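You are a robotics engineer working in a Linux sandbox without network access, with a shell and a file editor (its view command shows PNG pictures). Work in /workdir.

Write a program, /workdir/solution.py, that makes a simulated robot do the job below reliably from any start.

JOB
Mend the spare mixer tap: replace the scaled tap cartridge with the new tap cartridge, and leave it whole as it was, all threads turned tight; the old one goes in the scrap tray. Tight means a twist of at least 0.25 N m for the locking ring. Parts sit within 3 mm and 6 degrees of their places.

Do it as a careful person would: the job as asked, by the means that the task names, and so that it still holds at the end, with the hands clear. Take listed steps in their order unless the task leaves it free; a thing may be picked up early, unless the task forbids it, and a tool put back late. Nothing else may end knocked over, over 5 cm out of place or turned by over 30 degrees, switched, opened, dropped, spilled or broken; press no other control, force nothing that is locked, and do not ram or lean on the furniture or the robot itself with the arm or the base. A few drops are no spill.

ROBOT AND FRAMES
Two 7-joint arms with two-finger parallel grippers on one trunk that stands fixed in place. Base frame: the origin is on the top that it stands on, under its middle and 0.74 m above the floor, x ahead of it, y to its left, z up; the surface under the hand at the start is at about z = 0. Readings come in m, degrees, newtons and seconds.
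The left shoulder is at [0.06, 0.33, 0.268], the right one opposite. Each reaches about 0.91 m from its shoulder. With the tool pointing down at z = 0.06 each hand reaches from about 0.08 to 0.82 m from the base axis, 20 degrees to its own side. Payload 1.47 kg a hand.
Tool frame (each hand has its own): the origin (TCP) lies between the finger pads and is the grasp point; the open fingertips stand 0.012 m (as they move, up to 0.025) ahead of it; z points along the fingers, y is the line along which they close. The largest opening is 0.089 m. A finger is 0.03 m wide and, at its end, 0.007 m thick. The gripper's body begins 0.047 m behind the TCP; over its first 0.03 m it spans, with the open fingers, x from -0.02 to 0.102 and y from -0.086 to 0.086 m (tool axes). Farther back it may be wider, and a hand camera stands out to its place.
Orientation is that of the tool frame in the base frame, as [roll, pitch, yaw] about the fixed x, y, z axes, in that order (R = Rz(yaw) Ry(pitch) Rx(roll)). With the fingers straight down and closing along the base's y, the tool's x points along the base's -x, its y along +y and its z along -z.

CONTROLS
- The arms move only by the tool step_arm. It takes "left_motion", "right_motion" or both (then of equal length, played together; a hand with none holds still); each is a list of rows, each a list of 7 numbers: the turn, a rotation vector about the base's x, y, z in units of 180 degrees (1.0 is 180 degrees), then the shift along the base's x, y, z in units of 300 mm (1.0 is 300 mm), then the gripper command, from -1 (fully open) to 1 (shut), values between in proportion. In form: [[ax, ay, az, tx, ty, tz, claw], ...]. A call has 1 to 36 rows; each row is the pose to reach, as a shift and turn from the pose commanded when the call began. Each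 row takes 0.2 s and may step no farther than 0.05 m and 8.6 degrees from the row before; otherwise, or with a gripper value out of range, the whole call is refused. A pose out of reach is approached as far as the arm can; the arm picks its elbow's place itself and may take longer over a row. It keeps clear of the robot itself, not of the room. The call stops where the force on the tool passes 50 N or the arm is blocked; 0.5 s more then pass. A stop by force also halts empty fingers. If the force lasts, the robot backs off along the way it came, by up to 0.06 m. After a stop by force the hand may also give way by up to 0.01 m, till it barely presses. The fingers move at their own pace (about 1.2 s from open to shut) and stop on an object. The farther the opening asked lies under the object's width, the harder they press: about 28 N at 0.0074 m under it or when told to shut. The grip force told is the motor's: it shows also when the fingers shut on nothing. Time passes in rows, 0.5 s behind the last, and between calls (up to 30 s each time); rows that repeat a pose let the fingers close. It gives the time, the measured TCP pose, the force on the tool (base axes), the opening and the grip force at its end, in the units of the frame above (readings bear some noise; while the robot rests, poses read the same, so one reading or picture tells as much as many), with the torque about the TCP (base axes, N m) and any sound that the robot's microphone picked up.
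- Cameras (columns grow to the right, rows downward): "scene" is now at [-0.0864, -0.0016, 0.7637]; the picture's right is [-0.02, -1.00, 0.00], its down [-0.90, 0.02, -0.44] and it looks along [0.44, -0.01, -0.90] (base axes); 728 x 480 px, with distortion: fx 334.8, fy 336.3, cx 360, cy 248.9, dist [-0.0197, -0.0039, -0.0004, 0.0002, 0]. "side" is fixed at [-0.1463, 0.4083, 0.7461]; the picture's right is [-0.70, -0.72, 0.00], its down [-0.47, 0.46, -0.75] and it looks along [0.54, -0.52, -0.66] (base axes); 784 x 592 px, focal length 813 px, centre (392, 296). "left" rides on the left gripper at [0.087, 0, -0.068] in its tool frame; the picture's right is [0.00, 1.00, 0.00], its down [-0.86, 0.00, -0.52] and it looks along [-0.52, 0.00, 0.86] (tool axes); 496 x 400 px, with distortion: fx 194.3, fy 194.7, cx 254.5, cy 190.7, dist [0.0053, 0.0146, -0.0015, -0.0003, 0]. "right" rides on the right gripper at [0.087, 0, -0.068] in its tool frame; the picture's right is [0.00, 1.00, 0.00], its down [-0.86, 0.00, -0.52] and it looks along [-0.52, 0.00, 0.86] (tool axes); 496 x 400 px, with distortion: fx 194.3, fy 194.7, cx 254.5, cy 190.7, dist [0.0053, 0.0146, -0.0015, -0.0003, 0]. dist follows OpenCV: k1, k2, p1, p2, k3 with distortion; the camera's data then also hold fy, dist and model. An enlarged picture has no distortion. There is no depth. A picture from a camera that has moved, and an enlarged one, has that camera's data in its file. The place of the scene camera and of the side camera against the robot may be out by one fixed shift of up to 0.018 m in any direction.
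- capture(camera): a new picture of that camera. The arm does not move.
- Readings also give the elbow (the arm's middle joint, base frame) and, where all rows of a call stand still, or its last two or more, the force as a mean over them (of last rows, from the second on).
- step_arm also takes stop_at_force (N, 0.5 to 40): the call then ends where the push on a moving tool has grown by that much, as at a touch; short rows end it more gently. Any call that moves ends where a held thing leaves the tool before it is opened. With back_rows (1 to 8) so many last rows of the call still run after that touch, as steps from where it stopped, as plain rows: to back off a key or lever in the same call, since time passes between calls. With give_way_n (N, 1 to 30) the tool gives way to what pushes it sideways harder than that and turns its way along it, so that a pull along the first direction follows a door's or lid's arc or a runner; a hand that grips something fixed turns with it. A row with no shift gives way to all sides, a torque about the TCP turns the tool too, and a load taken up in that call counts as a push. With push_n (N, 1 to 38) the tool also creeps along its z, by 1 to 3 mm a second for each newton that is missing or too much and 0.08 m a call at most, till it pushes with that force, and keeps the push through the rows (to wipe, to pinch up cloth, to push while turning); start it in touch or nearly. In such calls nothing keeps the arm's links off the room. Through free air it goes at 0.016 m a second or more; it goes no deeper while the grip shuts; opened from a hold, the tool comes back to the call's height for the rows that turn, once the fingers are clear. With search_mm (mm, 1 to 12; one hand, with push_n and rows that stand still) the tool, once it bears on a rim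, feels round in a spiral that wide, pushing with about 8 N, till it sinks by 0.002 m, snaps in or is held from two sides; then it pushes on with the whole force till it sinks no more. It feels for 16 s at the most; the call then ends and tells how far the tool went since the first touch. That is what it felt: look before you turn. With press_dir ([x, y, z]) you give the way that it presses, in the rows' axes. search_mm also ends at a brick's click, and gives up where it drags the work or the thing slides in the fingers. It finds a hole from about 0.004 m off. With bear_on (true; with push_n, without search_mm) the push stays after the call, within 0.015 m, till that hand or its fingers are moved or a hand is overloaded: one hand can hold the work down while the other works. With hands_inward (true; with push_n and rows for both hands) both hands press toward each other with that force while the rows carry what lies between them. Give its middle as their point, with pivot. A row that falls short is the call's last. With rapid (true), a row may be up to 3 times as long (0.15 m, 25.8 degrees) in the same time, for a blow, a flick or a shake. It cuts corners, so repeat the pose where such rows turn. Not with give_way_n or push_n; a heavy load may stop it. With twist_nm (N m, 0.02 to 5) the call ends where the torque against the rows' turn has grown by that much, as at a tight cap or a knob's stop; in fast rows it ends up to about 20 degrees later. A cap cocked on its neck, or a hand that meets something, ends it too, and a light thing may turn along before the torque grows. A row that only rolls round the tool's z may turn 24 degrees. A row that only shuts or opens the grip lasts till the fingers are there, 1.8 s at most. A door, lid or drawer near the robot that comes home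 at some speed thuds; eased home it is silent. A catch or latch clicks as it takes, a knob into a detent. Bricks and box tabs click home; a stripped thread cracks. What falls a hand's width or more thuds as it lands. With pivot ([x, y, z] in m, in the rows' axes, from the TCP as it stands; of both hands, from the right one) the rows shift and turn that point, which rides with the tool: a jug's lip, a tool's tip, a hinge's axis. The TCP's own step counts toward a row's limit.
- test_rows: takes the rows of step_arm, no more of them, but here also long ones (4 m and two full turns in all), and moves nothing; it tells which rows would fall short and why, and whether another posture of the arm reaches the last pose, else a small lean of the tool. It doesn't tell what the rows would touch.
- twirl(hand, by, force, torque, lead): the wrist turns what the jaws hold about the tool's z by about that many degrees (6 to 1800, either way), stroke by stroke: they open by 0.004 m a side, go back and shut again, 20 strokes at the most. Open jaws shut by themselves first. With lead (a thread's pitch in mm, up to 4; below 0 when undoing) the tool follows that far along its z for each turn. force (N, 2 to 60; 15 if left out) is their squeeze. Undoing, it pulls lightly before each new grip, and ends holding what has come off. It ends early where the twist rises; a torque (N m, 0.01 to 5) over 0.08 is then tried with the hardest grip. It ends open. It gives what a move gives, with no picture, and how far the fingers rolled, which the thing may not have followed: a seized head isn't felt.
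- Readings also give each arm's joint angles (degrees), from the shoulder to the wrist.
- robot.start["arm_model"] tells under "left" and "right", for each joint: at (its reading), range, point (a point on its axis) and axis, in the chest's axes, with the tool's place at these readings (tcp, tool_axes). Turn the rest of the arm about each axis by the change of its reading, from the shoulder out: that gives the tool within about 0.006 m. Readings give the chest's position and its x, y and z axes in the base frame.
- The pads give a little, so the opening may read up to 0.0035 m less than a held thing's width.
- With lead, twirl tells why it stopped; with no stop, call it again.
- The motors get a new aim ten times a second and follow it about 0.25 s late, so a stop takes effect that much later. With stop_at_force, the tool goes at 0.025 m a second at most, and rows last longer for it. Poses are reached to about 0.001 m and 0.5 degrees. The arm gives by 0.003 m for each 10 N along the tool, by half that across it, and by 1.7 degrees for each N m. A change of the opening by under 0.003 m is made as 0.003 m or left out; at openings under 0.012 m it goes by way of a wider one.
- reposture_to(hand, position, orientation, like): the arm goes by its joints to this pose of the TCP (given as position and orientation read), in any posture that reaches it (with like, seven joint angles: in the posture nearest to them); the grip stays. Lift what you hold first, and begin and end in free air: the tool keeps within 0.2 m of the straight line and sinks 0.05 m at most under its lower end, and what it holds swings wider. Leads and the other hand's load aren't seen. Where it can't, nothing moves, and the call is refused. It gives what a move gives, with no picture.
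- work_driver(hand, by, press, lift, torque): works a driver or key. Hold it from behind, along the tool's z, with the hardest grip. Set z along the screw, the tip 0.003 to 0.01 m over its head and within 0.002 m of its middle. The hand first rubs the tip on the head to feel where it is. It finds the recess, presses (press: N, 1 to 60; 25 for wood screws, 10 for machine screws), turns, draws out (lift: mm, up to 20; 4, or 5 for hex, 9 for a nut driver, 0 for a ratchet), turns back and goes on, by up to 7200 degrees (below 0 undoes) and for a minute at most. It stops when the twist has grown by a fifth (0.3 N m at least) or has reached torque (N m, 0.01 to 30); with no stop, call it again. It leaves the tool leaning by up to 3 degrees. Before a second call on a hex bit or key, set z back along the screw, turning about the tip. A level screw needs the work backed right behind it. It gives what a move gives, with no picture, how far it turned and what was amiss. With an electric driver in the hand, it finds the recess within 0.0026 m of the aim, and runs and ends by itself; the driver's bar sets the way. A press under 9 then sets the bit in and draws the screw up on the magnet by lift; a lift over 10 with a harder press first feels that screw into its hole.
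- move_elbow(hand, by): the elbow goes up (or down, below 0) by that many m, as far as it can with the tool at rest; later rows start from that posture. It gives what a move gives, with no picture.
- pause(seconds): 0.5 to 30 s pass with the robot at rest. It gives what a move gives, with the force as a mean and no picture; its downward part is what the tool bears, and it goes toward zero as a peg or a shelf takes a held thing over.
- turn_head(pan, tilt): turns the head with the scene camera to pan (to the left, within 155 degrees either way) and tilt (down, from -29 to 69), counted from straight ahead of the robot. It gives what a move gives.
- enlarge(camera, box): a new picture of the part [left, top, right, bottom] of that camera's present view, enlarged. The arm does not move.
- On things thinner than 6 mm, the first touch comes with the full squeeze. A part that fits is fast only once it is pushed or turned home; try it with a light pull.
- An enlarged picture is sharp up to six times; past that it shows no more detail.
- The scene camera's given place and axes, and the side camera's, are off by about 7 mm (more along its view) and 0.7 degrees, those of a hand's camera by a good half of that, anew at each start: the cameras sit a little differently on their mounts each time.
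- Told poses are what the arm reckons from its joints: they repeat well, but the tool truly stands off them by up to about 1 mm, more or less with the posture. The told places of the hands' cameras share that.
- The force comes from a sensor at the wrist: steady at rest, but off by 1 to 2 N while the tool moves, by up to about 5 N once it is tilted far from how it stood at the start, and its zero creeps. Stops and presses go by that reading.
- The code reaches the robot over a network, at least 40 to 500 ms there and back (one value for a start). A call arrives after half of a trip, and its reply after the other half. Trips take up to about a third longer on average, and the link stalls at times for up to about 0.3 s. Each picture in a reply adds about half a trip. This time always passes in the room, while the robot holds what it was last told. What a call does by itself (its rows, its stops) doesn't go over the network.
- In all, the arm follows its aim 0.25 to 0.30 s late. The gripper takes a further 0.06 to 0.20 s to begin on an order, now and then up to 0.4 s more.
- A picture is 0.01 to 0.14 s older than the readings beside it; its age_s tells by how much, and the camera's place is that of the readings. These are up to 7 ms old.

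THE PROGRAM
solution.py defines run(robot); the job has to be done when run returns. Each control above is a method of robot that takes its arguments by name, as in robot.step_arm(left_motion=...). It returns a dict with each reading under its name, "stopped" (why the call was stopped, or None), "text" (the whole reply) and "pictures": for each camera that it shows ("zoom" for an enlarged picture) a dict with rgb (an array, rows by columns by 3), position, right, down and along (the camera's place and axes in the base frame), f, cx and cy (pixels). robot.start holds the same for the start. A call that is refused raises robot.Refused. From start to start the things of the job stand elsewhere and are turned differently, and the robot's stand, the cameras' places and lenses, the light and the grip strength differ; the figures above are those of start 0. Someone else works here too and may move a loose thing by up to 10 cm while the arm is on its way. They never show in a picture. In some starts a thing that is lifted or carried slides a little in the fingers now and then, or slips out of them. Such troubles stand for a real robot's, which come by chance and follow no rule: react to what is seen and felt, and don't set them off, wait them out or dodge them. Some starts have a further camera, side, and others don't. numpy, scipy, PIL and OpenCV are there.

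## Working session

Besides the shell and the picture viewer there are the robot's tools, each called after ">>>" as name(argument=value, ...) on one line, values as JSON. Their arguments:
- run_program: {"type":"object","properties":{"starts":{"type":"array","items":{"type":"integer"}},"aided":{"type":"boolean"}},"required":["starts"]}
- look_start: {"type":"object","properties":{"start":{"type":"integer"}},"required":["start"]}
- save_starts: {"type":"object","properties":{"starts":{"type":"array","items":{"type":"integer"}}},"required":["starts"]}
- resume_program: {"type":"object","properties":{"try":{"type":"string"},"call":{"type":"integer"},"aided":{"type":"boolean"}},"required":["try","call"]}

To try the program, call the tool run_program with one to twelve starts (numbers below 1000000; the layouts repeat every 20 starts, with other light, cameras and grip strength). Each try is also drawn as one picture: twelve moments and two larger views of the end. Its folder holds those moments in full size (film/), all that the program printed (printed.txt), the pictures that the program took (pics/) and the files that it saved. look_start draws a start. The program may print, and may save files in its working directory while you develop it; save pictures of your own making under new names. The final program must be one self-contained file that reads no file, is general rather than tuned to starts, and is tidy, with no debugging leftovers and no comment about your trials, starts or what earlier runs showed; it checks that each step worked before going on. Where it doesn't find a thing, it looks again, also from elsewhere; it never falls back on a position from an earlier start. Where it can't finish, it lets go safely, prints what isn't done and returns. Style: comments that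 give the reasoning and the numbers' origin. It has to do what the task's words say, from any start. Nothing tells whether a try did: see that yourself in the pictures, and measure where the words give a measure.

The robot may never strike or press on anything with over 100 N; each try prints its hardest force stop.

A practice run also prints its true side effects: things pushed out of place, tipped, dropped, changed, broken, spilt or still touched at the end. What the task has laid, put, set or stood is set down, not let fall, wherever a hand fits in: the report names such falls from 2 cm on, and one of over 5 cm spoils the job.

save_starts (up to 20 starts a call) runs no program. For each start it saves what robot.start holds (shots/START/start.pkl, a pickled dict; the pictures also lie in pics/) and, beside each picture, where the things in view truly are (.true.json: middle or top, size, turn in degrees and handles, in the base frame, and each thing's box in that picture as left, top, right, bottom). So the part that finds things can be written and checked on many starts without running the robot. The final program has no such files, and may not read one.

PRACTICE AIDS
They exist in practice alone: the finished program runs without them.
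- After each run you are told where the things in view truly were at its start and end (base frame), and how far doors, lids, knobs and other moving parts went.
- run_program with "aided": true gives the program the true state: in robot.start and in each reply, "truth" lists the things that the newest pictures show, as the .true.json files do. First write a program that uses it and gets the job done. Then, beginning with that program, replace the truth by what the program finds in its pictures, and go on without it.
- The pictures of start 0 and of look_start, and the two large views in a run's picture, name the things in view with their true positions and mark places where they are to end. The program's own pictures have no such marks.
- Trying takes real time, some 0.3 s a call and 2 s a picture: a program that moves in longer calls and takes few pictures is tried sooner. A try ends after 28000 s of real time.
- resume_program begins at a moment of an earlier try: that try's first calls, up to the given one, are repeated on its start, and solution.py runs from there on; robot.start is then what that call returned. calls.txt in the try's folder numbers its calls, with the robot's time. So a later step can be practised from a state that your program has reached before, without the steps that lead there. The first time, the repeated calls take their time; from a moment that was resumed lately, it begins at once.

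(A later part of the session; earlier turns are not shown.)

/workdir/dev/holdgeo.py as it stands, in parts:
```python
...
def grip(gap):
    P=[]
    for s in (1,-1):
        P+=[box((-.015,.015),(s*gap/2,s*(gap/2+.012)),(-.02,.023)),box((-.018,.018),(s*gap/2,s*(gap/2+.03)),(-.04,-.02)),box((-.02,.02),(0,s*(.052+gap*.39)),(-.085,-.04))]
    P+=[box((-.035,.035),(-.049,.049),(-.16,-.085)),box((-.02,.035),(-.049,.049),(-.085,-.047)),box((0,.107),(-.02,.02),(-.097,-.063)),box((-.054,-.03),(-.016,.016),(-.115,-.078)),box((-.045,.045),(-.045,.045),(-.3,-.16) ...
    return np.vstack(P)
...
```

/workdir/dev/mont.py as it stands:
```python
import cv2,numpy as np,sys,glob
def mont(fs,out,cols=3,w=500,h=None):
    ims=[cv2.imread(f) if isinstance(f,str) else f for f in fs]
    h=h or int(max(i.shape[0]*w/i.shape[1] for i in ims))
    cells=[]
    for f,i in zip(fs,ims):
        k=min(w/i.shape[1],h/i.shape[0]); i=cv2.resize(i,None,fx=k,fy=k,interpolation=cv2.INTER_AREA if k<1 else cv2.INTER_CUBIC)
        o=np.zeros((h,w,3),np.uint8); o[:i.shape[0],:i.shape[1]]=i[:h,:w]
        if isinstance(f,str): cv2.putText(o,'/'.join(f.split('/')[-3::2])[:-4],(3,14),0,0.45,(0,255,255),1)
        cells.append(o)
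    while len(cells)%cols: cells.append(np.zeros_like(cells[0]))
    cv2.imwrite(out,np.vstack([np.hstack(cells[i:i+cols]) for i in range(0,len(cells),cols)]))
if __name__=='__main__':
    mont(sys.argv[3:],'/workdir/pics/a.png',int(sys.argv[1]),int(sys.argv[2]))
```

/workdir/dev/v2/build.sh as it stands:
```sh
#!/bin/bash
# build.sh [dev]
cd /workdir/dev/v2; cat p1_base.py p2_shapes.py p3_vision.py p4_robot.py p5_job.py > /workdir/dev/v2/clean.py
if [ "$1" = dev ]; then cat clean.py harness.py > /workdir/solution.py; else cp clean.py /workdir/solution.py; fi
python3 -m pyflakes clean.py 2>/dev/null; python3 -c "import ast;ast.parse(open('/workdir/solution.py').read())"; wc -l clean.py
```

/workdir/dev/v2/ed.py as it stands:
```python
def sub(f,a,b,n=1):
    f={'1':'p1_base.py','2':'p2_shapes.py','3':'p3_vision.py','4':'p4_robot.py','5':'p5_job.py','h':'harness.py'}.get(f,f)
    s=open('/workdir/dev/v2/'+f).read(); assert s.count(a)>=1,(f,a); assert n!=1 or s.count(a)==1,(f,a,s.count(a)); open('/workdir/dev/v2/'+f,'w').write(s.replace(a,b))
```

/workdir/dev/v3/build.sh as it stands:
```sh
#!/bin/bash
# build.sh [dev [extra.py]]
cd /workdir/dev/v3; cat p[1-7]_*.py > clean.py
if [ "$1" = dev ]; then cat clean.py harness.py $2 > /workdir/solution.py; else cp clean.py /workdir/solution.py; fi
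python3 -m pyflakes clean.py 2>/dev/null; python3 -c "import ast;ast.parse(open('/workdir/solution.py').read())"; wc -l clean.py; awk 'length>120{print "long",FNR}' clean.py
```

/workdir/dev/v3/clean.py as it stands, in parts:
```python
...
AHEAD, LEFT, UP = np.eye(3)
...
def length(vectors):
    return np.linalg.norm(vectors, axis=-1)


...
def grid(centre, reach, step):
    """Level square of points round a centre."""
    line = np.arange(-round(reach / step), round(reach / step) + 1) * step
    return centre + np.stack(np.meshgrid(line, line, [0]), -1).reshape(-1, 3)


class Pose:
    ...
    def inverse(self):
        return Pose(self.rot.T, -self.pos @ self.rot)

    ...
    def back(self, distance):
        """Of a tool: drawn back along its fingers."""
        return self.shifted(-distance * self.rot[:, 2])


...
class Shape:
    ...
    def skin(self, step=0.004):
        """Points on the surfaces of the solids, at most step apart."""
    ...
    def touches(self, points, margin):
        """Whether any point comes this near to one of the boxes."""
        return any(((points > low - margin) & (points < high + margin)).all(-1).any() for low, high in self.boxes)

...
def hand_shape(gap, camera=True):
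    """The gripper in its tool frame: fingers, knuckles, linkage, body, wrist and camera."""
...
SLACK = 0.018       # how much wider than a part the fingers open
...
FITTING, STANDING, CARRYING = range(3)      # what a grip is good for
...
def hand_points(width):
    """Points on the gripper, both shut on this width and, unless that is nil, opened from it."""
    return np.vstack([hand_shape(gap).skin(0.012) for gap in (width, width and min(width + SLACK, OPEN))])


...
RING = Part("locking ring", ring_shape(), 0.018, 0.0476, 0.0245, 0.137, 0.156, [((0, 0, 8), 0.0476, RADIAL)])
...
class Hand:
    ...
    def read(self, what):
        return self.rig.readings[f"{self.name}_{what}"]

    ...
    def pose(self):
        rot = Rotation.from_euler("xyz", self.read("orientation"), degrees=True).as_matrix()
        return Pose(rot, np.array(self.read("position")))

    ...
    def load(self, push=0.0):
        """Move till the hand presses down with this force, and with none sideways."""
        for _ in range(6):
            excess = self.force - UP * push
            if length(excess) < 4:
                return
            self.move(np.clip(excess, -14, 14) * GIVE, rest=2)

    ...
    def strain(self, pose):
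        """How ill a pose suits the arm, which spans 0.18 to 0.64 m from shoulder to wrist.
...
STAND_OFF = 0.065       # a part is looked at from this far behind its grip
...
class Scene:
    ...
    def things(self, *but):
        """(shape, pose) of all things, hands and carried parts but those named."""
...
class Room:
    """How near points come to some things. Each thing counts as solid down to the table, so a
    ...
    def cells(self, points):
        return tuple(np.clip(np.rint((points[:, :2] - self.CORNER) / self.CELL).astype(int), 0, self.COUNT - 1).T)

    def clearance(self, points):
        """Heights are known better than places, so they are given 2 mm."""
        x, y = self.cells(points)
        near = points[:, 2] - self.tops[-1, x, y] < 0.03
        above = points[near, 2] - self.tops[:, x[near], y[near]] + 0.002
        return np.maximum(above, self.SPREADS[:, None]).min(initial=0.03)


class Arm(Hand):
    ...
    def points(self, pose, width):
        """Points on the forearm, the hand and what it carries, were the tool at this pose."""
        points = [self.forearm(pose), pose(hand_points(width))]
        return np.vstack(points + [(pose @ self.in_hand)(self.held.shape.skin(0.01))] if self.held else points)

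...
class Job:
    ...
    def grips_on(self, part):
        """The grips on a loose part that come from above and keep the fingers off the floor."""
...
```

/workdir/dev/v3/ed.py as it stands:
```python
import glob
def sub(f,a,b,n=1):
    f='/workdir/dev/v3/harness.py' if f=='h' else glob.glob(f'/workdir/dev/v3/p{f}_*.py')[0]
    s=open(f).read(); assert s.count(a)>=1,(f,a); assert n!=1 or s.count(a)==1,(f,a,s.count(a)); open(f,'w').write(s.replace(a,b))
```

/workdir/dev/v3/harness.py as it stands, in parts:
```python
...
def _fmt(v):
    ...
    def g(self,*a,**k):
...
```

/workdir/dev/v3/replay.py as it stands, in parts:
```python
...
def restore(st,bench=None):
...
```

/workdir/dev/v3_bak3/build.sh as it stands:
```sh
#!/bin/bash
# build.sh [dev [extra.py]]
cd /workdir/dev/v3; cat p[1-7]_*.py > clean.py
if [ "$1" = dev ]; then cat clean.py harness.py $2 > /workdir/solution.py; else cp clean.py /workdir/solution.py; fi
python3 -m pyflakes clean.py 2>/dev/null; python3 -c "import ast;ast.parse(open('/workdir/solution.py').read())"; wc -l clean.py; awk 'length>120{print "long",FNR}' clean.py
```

```bash
cd /workdir/dev/v3; python3 brief.py 038; grep -v '~ v' /workdir/runs/038_start103/log.txt | grep -A9 ' nudge' | cut -c1-190 | head -40; echo "034_start117 614 RING 18" > tr.txt
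```

```text
038_start103 
  D tap ; 28:F(403,183,31/180)=T(402,149,16/180) ; nudge ; 37:tap handle lay where no hand could grip ; 53:F(409,119,31/180)=T(403,86,16/180) ; 61:F(408,119,31/180)=T(403,86,16/180) ; 69:F(408,118,31/180)=T(403,86,16/180) ; FAIL
      30 nudge(tap handle)
        30 l.choose([4],Room,0.065)
          . 32 l (396.5,230.8,250.1|-82.3,179.7) F=[-0.4, -0.1, -0.2] T=0.02 g=0.018 t=476.7 q=[45, -26, -25, 136, -11, 69, -56]
          -> <(396.9,229.8,38.6|-82.5,180.0) w=0 use=2 c=0.14>
        . 33 l (396.8,230.3,103.8|-82.5,180.0) F=[-0.2, -0.1, -0.1] T=0.02 g=0.0 t=478.8 q=[45, -12, -29, 151, -9, 40, -59]
        . 34 l (397.4,229.7,38.5|-82.5,179.9) F=[-0.3, -0.3, 0.1] T=0.02 g=0.0 t=482.6 q=[47, 1, -30, 153, 1, 26, -67]
        . 35 l (406.4,154.8,38.8|-82.5,179.9) F=[-0.5, 0.3, 0.2] T=0.02 g=0.0 t=487.4 q=[51, 7, -23, 146, 6, 28, -60]
        . 36 l (405.6,162.2,39.0|-82.5,179.9) F=[-0.4, -0.3, -0.1] T=0.02 g=0.0 t=488.5 q=[50, 6, -24, 147, 6, 27, -61]
        . 37 l (405.5,162.7,103.6|-82.5,179.9) F=[-0.5, 0.2, -0.3] T=0.01 g=0.0 t=490.2 q=[50, -5, -24, 145, -3, 40, -54]
    !! 37 Mishap: the tap handle lay where no hand could grip it | at (405.5,162.7,103.6|-82.5,179.9) gap 0.0
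--
      55 nudge(tap handle)
        55 l.choose([],Room,0.065)
        55 r.choose([],Room,0.065)
    !! 55 Mishap: the tap handle lay where no hand could grip it | at (330.3,450.5,360.2|-86.1,179.7) gap 0.0887
55 regroup(tap handle)
  . 56 l (330.4,450.2,360.1|-86.2,179.8) F=[-0.3, -0.4, -0.4] T=0.03 g=0.0887 t=555.5 q=[37, -49, -36, 125, -27, 98, -78]
  56 l.get_clear()
  56 let_tap_go()
  56 r.get_clear()
  56 find_part(tap handle,[0.409, 0.119, 0.031])
--
      63 nudge(tap handle)
        63 l.choose([],Room,0.065)
        63 r.choose([],Room,0.065)
    !! 63 Mishap: the tap handle lay where no hand could grip it | at (329.6,450.0,360.2|-85.7,179.7) gap 0.0887
63 regroup(tap handle)
  . 64 l (329.7,449.5,360.1|-85.8,179.8) F=[-0.1, -0.2, 0.0] T=0.02 g=0.0887 t=592.0 q=[38, -50, -36, 124, -27, 98, -77]
  64 l.get_clear()
  64 let_tap_go()
  64 r.get_clear()
  64 find_part(tap handle,[0.408, 0.119, 0.031])
--
      71 nudge(tap handle)
        71 l.choose([],Room,0.065)
        71 r.choose([],Room,0.065)
    !! 71 Mishap: the tap handle lay where no hand could grip it | at (330.7,448.7,360.2|-86.0,179.9) gap 0.0887
71 regroup(tap handle)
  . 72 l (330.6,448.6,360.1|-86.0,179.9) F=[-0.1, -0.1, 0.0] T=0.03 g=0.0887 t=629.7 q=[39, -50, -36, 124, -28, 98, -76]
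  72 l.get_clear()
```

```bash
cd /workdir/dev/v3; cat > e1.py <<'E'
from ed import sub
sub('5','''        return np.maximum(above, self.SPREADS[:, None]).min(initial=0.03)
''','''        return np.maximum(above, self.SPREADS[:, None]).min(initial=0.03)

    def bulk(self, place):
        """Mean height of what stands within a hand's width of a place."""
        return self.tops[0][self.cells(grid(place, 0.07, 0.01))].clip(0).mean()
''')
sub('7','''- 20 * others.clearance(skin + 0.05 * way + 0.01 * UP)''','''+ 30 * others.bulk(skin.mean(0) + 0.08 * way)''')
E
python3 e1.py; ./build.sh dev tr.py;  echo "034_start103 174 HANDLE 19" > tr.txt
```

```text
2093 clean.py
```

>>> resume_program(try="034_start103", call=174, aided=true)

```text
start 103: the program ran to its end; ended at 861 s after 142 calls; force stops 0; side effects: none; picture: runs/039_start103/film.png
truly, at the start (base frame, m): spare mixer tap middle [0.322, 0.151, 0.074], turned -83.0 degrees; new tap cartridge middle [0.315, 0.37, 0.042], turned -85.0 degrees; dome cover middle [0.318, 0.181, 0.148], turned -83.0 degrees; tap handle middle [0.322, 0.147, 0.182], turned -83.0 degrees; scrap tray top [0.234, -0.105, 0.004], turned -78.0 degrees; leaflet middle [0.514, 0.119, 0.133], turned -92.0 degrees; scrap tray middle [0.234, -0.105, 0.006], turned -78.0 degrees; parts tray middle [0.255, 0.42, 0.006], turned -85.0 degrees
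truly, at the end (base frame, m): spare mixer tap middle [0.321, 0.151, 0.074], turned -83.0 degrees; new tap cartridge middle [0.4, 0.391, 0.038], turned -16.0 degrees; dome cover middle [0.318, 0.181, 0.148], turned -83.0 degrees; tap handle middle [0.405, 0.115, 0.016], turned -89.0 degrees; scaled tap cartridge middle [0.318, 0.181, 0.15], turned -83.0 degrees; scrap tray top [0.234, -0.105, 0.004], turned -78.0 degrees; parts tray middle [0.255, 0.419, 0.006], turned -85.0 degrees
FAIL tap handle the tap handle lay where no hand could grip it
```

```bash
cd /workdir/dev/v3; python3 brief.py 039; echo "034_start117 614 RING 18" > tr.txt
```

```text
039_start103 
  D tap ; 28:F(402,183,31/180)=T(402,149,16/180) ; nudge ; 37:tap handle lay where no hand could grip ; 53:F(405,148,31/180)=T(405,115,16/180) ; 70:F(404,149,31/180)=T(405,115,16/180) ; 87:F(404,148,31/180)=T(405,115,16/180) ; FAIL
```

>>> resume_program(try="034_start117", call=614, aided=true)

```text
start 117: the program ran to its end; ended at 2227 s after 192 calls; force stops 0; side effects: none; picture: runs/040_start117/film.png
truly, at the start (base frame, m): spare mixer tap middle [0.272, -0.056, 0.074], turned -100.0 degrees; new tap cartridge middle [0.351, 0.161, 0.042], turned -98.0 degrees; dome cover middle [0.277, -0.026, 0.148], turned -100.0 degrees; tap handle middle [0.271, -0.059, 0.182], turned -100.0 degrees; scrap tray top [0.303, -0.32, 0.004], turned -63.0 degrees; parts tray middle [0.304, 0.223, 0.006], turned -98.0 degrees; leaflet middle [0.562, -0.142, 0.133], turned -92.0 degrees; scrap tray middle [0.303, -0.32, 0.006], turned -63.0 degrees
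truly, at the end (base frame, m): spare mixer tap middle [0.272, -0.056, 0.074], turned -100.0 degrees; new tap cartridge middle [0.421, -0.06, 0.038], turned 168.0 degrees; locking ring middle [0.421, 0.082, 0.024], turned -142.0 degrees; dome cover middle [0.151, 0.04, 0.014], turned 26.0 degrees; tap handle middle [0.453, -0.204, 0.021], turned -98.0 degrees; scaled tap cartridge middle [0.277, -0.026, 0.15], turned -100.0 degrees; scrap tray top [0.303, -0.32, 0.004], turned -63.0 degrees; scrap tray middle [0.303, -0.32, 0.006], turned -63.0 degrees; parts tray middle [0.305, 0.223, 0.006], turned -98.0 degrees
FAIL locking ring the locking ring is not where it was
```

```bash
cd /workdir/dev/v3; python3 brief.py 040; echo "034_start111 507 OLD 18" > tr.txt
```

```text
040_start117 
  D locking ; 36:F(464,27,22/92)=T(457,19,24/90) ; 57:locking ring lay where no hand could gr ; 64:F(462,26,24/90)=T(457,19,24/90) ; nudge ; 80:F(449,68,24/90)=T(451,58,24/90) ; hand_ ; 104:F(343,235,28/90)=T(351,231,28/90) ; 129:F(426,76,24/90)=T(421,82,24/90) ; 134:locking ring is not where it was ; FAIL
```

>>> resume_program(try="034_start111", call=507, aided=true)

```text
start 111: the program ran to its end; ended at 1169 s after 124 calls; force stops 0; side effects: tap cartridge was dropped, not set down; tap handle was dropped, not set down; tap worn was dropped, not set down; picture: runs/041_start111/film.png
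truly, at the start (base frame, m): spare mixer tap middle [0.168, 0.056, 0.074], turned -107.0 degrees; new tap cartridge middle [0.333, 0.225, 0.042], turned -93.0 degrees; dome cover middle [0.177, 0.085, 0.148], turned -107.0 degrees; tap handle middle [0.167, 0.053, 0.182], turned -107.0 degrees; scrap tray top [0.28, -0.212, 0.004], turned -99.0 degrees; leaflet middle [0.549, -0.033, 0.133], turned -82.0 degrees; parts tray middle [0.281, 0.283, 0.006], turned -93.0 degrees
truly, at the end (base frame, m): spare mixer tap middle [0.164, 0.056, 0.074], turned -104.0 degrees; new tap cartridge middle [0.315, 0.025, 0.038], turned -168.0 degrees; locking ring middle [0.371, -0.03, 0.009], turned -71.0 degrees; dome cover middle [0.439, 0.28, 0.014], turned -59.0 degrees; tap handle middle [0.348, 0.099, 0.016], turned -180.0 degrees; scaled tap cartridge middle [0.281, -0.21, 0.042], turned 26.0 degrees; scrap tray top [0.28, -0.212, 0.004], turned -99.0 degrees; parts tray middle [0.281, 0.283, 0.006], turned -93.0 degrees; scrap tray middle [0.28, -0.212, 0.006], turned -99.0 degrees
ok scaled cartridge
```

```bash
cd /workdir/dev/v3; python3 brief.py 041
```

```text
041_start111 
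  D scaled ; 23:F(162,84,154/68)=T(197,85,168/68) ; 86:F(341,440,0/0)=T(341,440,38/0) ; ok
```

```bash
cd /workdir/dev/v3; grep -v '~ v' /workdir/runs/040_start117/log.txt | grep -v '^ *\. ' | sed -n '/^36 fetch/,$p' | cut -c1-170 | head -130
```

```text
36 fetch(locking ring)
  36 pick_up(locking ring)
    36 let_tap_go()
    36 l.choose([208],Room,0.065)
    # 39 move_elbow ['left hand out of reach, approached as far as the arm can: row 1']
    39 r.choose([208],Room,0.065)
    39 make_room(locking ring)
      39 fetch(new cartridge)
        39 pick_up(new cartridge)
          39 let_tap_go()
          39 l.choose([1063],Room,0.065)
            -> <(410.4,19.9,65.0|0.0,180.0) w=24 use=0 c=0.00>
          42 measure_loose(new cartridge)
            -> (416.4,10.7,0.0|-60.0,0.0)
          43 l.close_on(new cartridge,(416.4,10.7,0.0|-60.0,0.0),<(416.4,10.7,65.0|-0.0,180.0) w=24 use=0 c=0.00>)
      48 set_down(left,[900],[900],True)
        48 measure_in_hand()
          -> True (416.6,10.2,185.4|-60.0,0.0)
        49 l.choose([10800],Room)
          -> <(420.5,-60.3,65.3|-60.0,180.0) w=24 use=0 c=0.19>
        # 53 step_arm ["stopped in row 12 (left hand): the force on the tool changed by as much as was asked; the commanded pose now lies on the row's line, as far along 
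        53 measure_in_hand()
          -> True (420.8,-60.0,-0.1|-120.1,0.0)
        54 l.let_go()
        56 measure_loose(new cartridge)
          -> (421.2,-59.3,-0.0|-120.0,0.0)
    !! 57 Mishap: the locking ring lay where no hand could grip it | at (420.6,-60.2,129.8|-60.1,179.9) gap 0.0416
57 regroup(locking ring)
  58 l.get_clear()
  59 let_tap_go()
  59 r.get_clear()
  59 find_part(locking ring,[0.464, 0.027, 0.022])
    63 examine(locking ring,[0.457, 0.018, 0.024],-38.15)
      -> <(462.2,26.4,24.0|-35.6,90.0) s=0.65>
    ->  FOUND locking ring (462.2,26.4,24.0|-35.6,90.0)
64 fetch(locking ring)
  64 pick_up(locking ring)
    64 let_tap_go()
    64 l.choose([264],Room,0.065)
    66 r.choose([264],Room,0.065)
    66 make_room(locking ring)
      66 nudge(locking ring)
        66 l.choose([318],Room,0.065)
          -> <(463.0,-27.4,38.6|-172.5,180.0) w=0 use=2 c=0.29>
    !! 73 Mishap: the locking ring lay where no hand could grip it | at (453.4,39.1,103.6|-172.3,179.7) gap 0.0
73 regroup(locking ring)
  74 l.get_clear()
  75 let_tap_go()
  75 r.get_clear()
  75 find_part(locking ring,[0.462, 0.026, 0.024])
    79 examine(locking ring,[0.451, 0.058, 0.024],9.57)
      -> <(449.4,68.0,24.0|8.0,90.0) s=0.60>
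    ->  FOUND locking ring (449.4,68.0,24.0|8.0,90.0)
80 fetch(locking ring)
  80 pick_up(locking ring)
    80 let_tap_go()
    80 l.choose([270],Room,0.065)
      -> <(441.0,58.7,40.0|-82.0,148.8) w=48 use=2 c=3.74>
    83 measure_loose(locking ring)
      -> (450.2,67.6,24.0|8.2,90.0)
    84 l.close_on(locking ring,(450.2,67.6,24.0|8.2,90.0),<(441.7,58.3,40.0|-81.8,148.8) w=48 use=2 c=3.74>)
  88 hand_over()
    88 let_tap_go()
    88 measure_in_hand()
      -> True (450.4,67.9,233.1|7.2,88.2)
    89 l.choose([96],Room)
    -> False
  89 set_down(left,[900],[900],True)
    89 measure_in_hand()
      -> True (450.4,67.9,233.1|7.2,88.2)
    90 l.choose([10800],Room)
      -> <(345.1,221.3,45.5|-21.8,148.8) w=48 use=2 c=0.27>
    # 94 step_arm ["stopped in row 13 (left hand): the force on the tool changed by as much as was asked; the commanded pose now lies on the row's line, as far along as t
    94 measure_in_hand()
      -> True (342.6,233.6,27.0|66.8,88.0)
    95 l.let_go()
    97 find_part(locking ring,[0.342, 0.234, 0.028])
      103 examine(locking ring,[0.351, 0.23, 0.028],67.03)
        -> <(342.9,234.7,28.0|68.2,90.0) s=0.54>
      ->  FOUND locking ring (342.9,234.7,28.0|68.2,90.0)
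  104 pick_up(locking ring)
    104 let_tap_go()
    104 l.choose([273],Room,0.065)
      -> <(349.8,230.7,34.6|-21.8,170.0) w=48 use=2 c=3.42>
    107 measure_loose(locking ring)
      -> (343.5,234.9,28.0|67.6,90.0)
    108 l.close_on(locking ring,(343.5,234.9,28.0|67.6,90.0),<(350.5,230.7,34.6|-22.4,170.0) w=48 use=2 c=3.42>)
  114 hand_over()
    114 let_tap_go()
    114 measure_in_hand()
      -> True (342.8,235.0,243.3|67.6,90.0)
    115 l.choose([96],Room)
    -> False
  115 set_down(left,[900],[900],True)
    115 measure_in_hand()
      -> True (342.8,235.0,243.3|67.6,90.0)
    116 l.choose([10800],Room)
      -> <(418.4,80.0,30.7|-52.4,170.0) w=48 use=2 c=0.22>
    # 120 step_arm ["stopped in row 12 (left hand): the force on the tool changed by as much as was asked; the commanded pose now lies on the row's line, as far along as 
    120 measure_in_hand()
      -> True (414.3,88.0,24.3|37.8,90.1)
    121 l.let_go()
    123 find_part(locking ring,[0.414, 0.087, 0.024])
      128 examine(locking ring,[0.421, 0.082, 0.024],-142.3)
        -> <(426.3,75.7,24.0|-142.5,90.0) s=0.58>
      ->  FOUND locking ring (426.3,75.7,24.0|-142.5,90.0)
  129 pick_up(locking ring)
    129 let_tap_go()
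    129 l.choose([256],Room,0.065)
      -> <(418.9,74.0,40.7|-46.7,153.3) w=48 use=2 c=3.13>
    133 measure_loose(locking ring)
      !! 134 Mishap: the locking ring is not where it was | at (409.3,46.2,98.8|-46.4,153.3) gap 0.066
134 regroup(locking ring)
  135 l.get_clear()
  136 let_tap_go()
  136 r.get_clear()
  136 find_part(locking ring,[0.426, 0.076, 0.024])
    141 examine(locking ring,[0.421, 0.082, 0.024],-142.5)
      -> <(426.1,75.8,24.0|-142.6,90.0) s=0.52>
    ->  FOUND locking ring (426.1,75.8,24.0|-142.6,90.0)
142 fetch(locking ring)
  142 pick_up(locking ring)
    142 let_tap_go()
    142 l.choose([264],Room,0.065)
      -> <(419.2,74.5,41.0|-47.2,155.0) w=48 use=2 c=3.12>
    146 measure_loose(locking ring)
      !! 147 Mishap: the locking ring is not where it was | at (412.2,48.5,100.5|-47.2,154.8) gap 0.066
147 regroup(locking ring)
  148 l.get_clear()
  149 let_tap_go()
```

```bash
cd /workdir/dev/v3; grep -v '~ v' /workdir/runs/039_start103/log.txt | grep -A8 ' nudge' | cut -c1-170 | head -24; grep -E '^DROP|thud' /workdir/runs/034_start111/log.txt | cut -c1-100; grep -E '^DROP|thud' /workdir/runs/041_start111/log.txt | cut -c1-100
```

```text
      30 nudge(tap handle)
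        30 l.choose([<(410.5,230.0,38.6|-90.0,180.0) w=0 use=2 c=1.35>,<(410.5,230.0,38.6|90.0,180.0) w=0 use=2 c=1.35>],Room,0.065)
          . 32 l (411.2,230.0,250.6|-90.0,179.7) F=[-0.4, -0.2, 0.0] T=0.02 g=0.018 t=473.5 q=[48, -24, -28, 134, -12, 68, -63]
          -> <(410.5,230.0,38.6|-90.0,180.0) w=0 use=2 c=1.35>
        . 33 l (410.5,230.7,103.3|-90.0,179.5) F=[-0.4, -0.2, -0.2] T=0.03 g=0.0 t=475.7 q=[48, -10, -33, 149, -8, 39, -68]
        . 34 l (409.6,230.1,38.2|-90.1,179.9) F=[-0.2, 0.0, -0.1] T=0.02 g=0.0 t=479.2 q=[49, 3, -33, 151, 4, 26, -77]
        . 35 l (410.1,188.1,39.0|-90.1,179.8) F=[-0.5, -0.1, -0.1] T=0.02 g=0.0 t=482.7 q=[52, 6, -29, 148, 6, 27, -72]
        # 35 step_arm ["stopped in row 13 (left hand): the force on the tool changed by as much as was asked; the commanded pose now lies on the row's line, as far along 
        . 36 l (410.1,196.0,38.7|-90.0,179.8) F=[-0.4, -0.2, -0.1] T=0.02 g=0.0 t=483.9 q=[51, 5, -30, 149, 5, 27, -73]
--
      55 nudge(tap handle)
        55 l.choose([],Room,0.065)
        55 r.choose([],Room,0.065)
    !! 55 Mishap: the tap handle lay where no hand could grip it | at (329.7,449.8,360.5|-85.9,179.6) gap 0.0887
55 regroup(tap handle)
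  . 56 l (330.1,449.4,360.4|-85.9,179.6) F=[-0.3, -0.2, 0.2] T=0.02 g=0.0887 t=547.6 q=[34, -48, -34, 125, -25, 96, -80]
  56 l.get_clear()
  56 let_tap_go()
  56 r.get_clear()
--
      72 nudge(tap handle)
        72 l.choose([],Room,0.065)
        72 r.choose([],Room,0.065)
    !! 72 Mishap: the tap handle lay where no hand could grip it | at (329.7,451.0,360.2|-86.1,179.7) gap 0.0887
DROP new cartridge from 0.144
    # 52 step_arm ['heard: thud']
DROP tap handle from 0.129
# 144 step_arm ['heard: thud']
DROP dome cover from 0.138
# 249 step_arm ['heard: thud']
DROP locking ring from 0.111
# 365 step_arm ['heard: thud']
DROP scaled cartridge from 0.117
  # 506 step_arm ['heard: thud']
DROP scaled cartridge
```

```bash
cd /workdir/dev/v3; R=/workdir/runs/040_start117; grep -E '~ v0(084|108|134|147) ' $R/log.txt | cut -c1-140; python3 ../mont.py 4 480 $R/v0084.jpg $R/v0108.jpg $R/v0134.jpg $R/v0147.jpg; cat > t.py <<'E'
exec(open('/workdir/dev/v3/replay.py').read().split("if __name__=='__main__':\n    a=")[0])
for k in (88,114):
    job=restore(pickle.load(open(f'/workdir/runs/040_start117/state{k:04d}.pkl','rb'))); left=job.left; part=left.held
    fingers = left.in_hand.inverse()(hand_points(left.grip.width)); g=left.in_hand.inverse()
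    print('left in part frame',np.round(g.pos*1000),np.round(g.rot[:,2],2))
    for m in (0.005,0.003,0.002):
        takes = [grip for grip in part.square_grips + part.other_grips if grip.use != CARRYING and not any(hand_shape(grip.width + more).touches(grip.pose.inverse()(fingers), m) for more in (0, SLACK))]
        print(m,len(takes))
for k in (80,104,129):
    job=restore(pickle.load(open(f'/workdir/runs/040_start117/state{k:04d}.pkl','rb'))); left=job.left; sc=job.scene
    gs=[g for g in job.grips_on(RING) if g.use!=CARRYING]; room=Room(sc.things(RING,left))
    cl=[min(room.clearance(left.points(g.pose.back(s*STAND_OFF),g.width)) for s in (0,.4,1)) for g in gs]
    print(k,_fmt(sc.loose[RING]),np.round(sc.loose[RING].rot[:,2],2),len(gs),np.round(sorted(cl)[-5:],4),sum(left.strain(g.pose)<np.inf for g in gs),sorted(round(length(g.pose.lean)) for g in gs)[::4])
E
python3 t.py
```

```text
      ~ v0084 search <(450.2,67.6,24.0|8.2,90.0) s=0.53> 2nd 0.07 0.2s
      ~ v0108 search <(343.5,234.9,28.0|67.6,90.0) s=0.56> 2nd 0.00 0.2s
      ~ v0134 search <(426.4,76.6,24.0|-142.3,90.0) s=0.28> 2nd 0.13 0.2s
      ~ v0147 search <(426.2,76.3,24.0|-142.6,90.0) s=0.28> 2nd 0.11 0.3s
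left in part frame [-9. 17.  8.] [ 0.5  -0.86 -0.  ]
0.005 0
0.003 0
0.002 4
left in part frame [-2.  7.  8.] [ 0.26 -0.97  0.  ]
0.005 0
0.003 0
0.002 0
80 (449.4,68.0,24.0|8.0,90.0) [ 0.14 -0.99  0.  ] 0 [] 0 []
104 (342.9,234.7,28.0|68.2,90.0) [ 0.93 -0.37  0.  ] 0 [] 0 []
129 (426.3,75.7,24.0|-142.5,90.0) [-0.61  0.79  0.  ] 0 [] 0 []
```

View /workdir/pics/a.png

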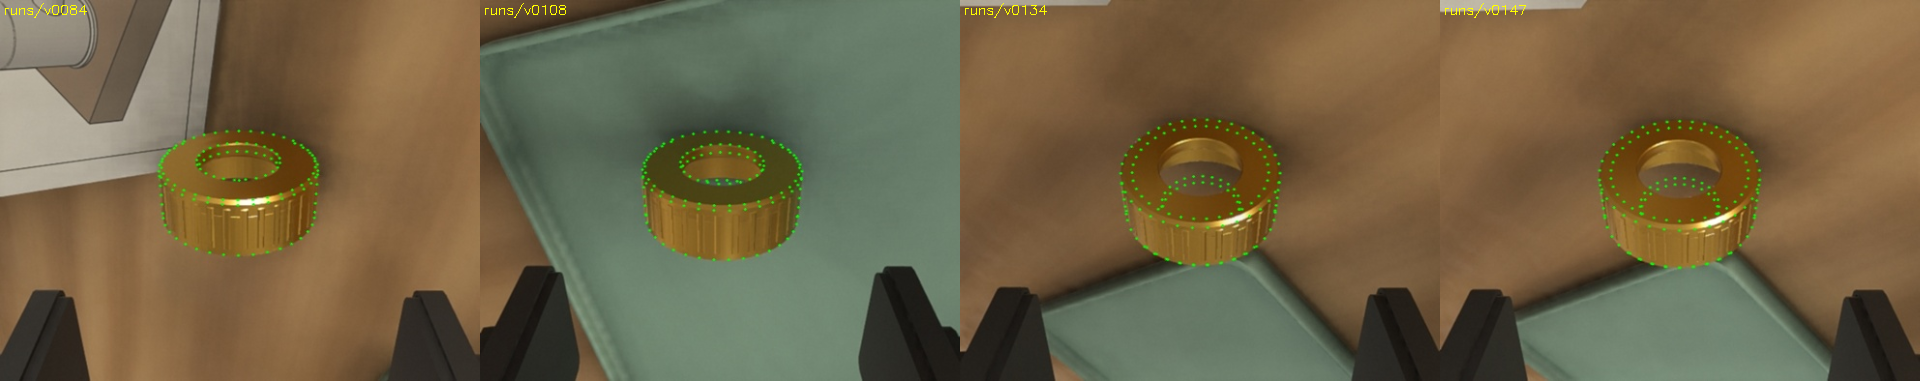

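```bash
cd /workdir/dev/v3; wc -l p*.py; cat build.sh; ls /workdir
```

```text
   141 p1_base.py
   373 p2_shapes.py
   157 p3_vision.py
   214 p4_robot.py
   268 p5_scene.py
   357 p6_scout.py
   583 p7_job.py
  2093 total
#!/bin/bash
# build.sh [dev [extra.py]]
cd /workdir/dev/v3; cat p[1-7]_*.py > clean.py
if [ "$1" = dev ]; then cat clean.py harness.py $2 > /workdir/solution.py; else cp clean.py /workdir/solution.py; fi
python3 -m pyflakes clean.py 2>/dev/null; python3 -c "import ast;ast.parse(open('/workdir/solution.py').read())"; wc -l clean.py; awk 'length>120{print "long",FNR}' clean.py
dev
pics
runs
shots
solution.py
start0
```

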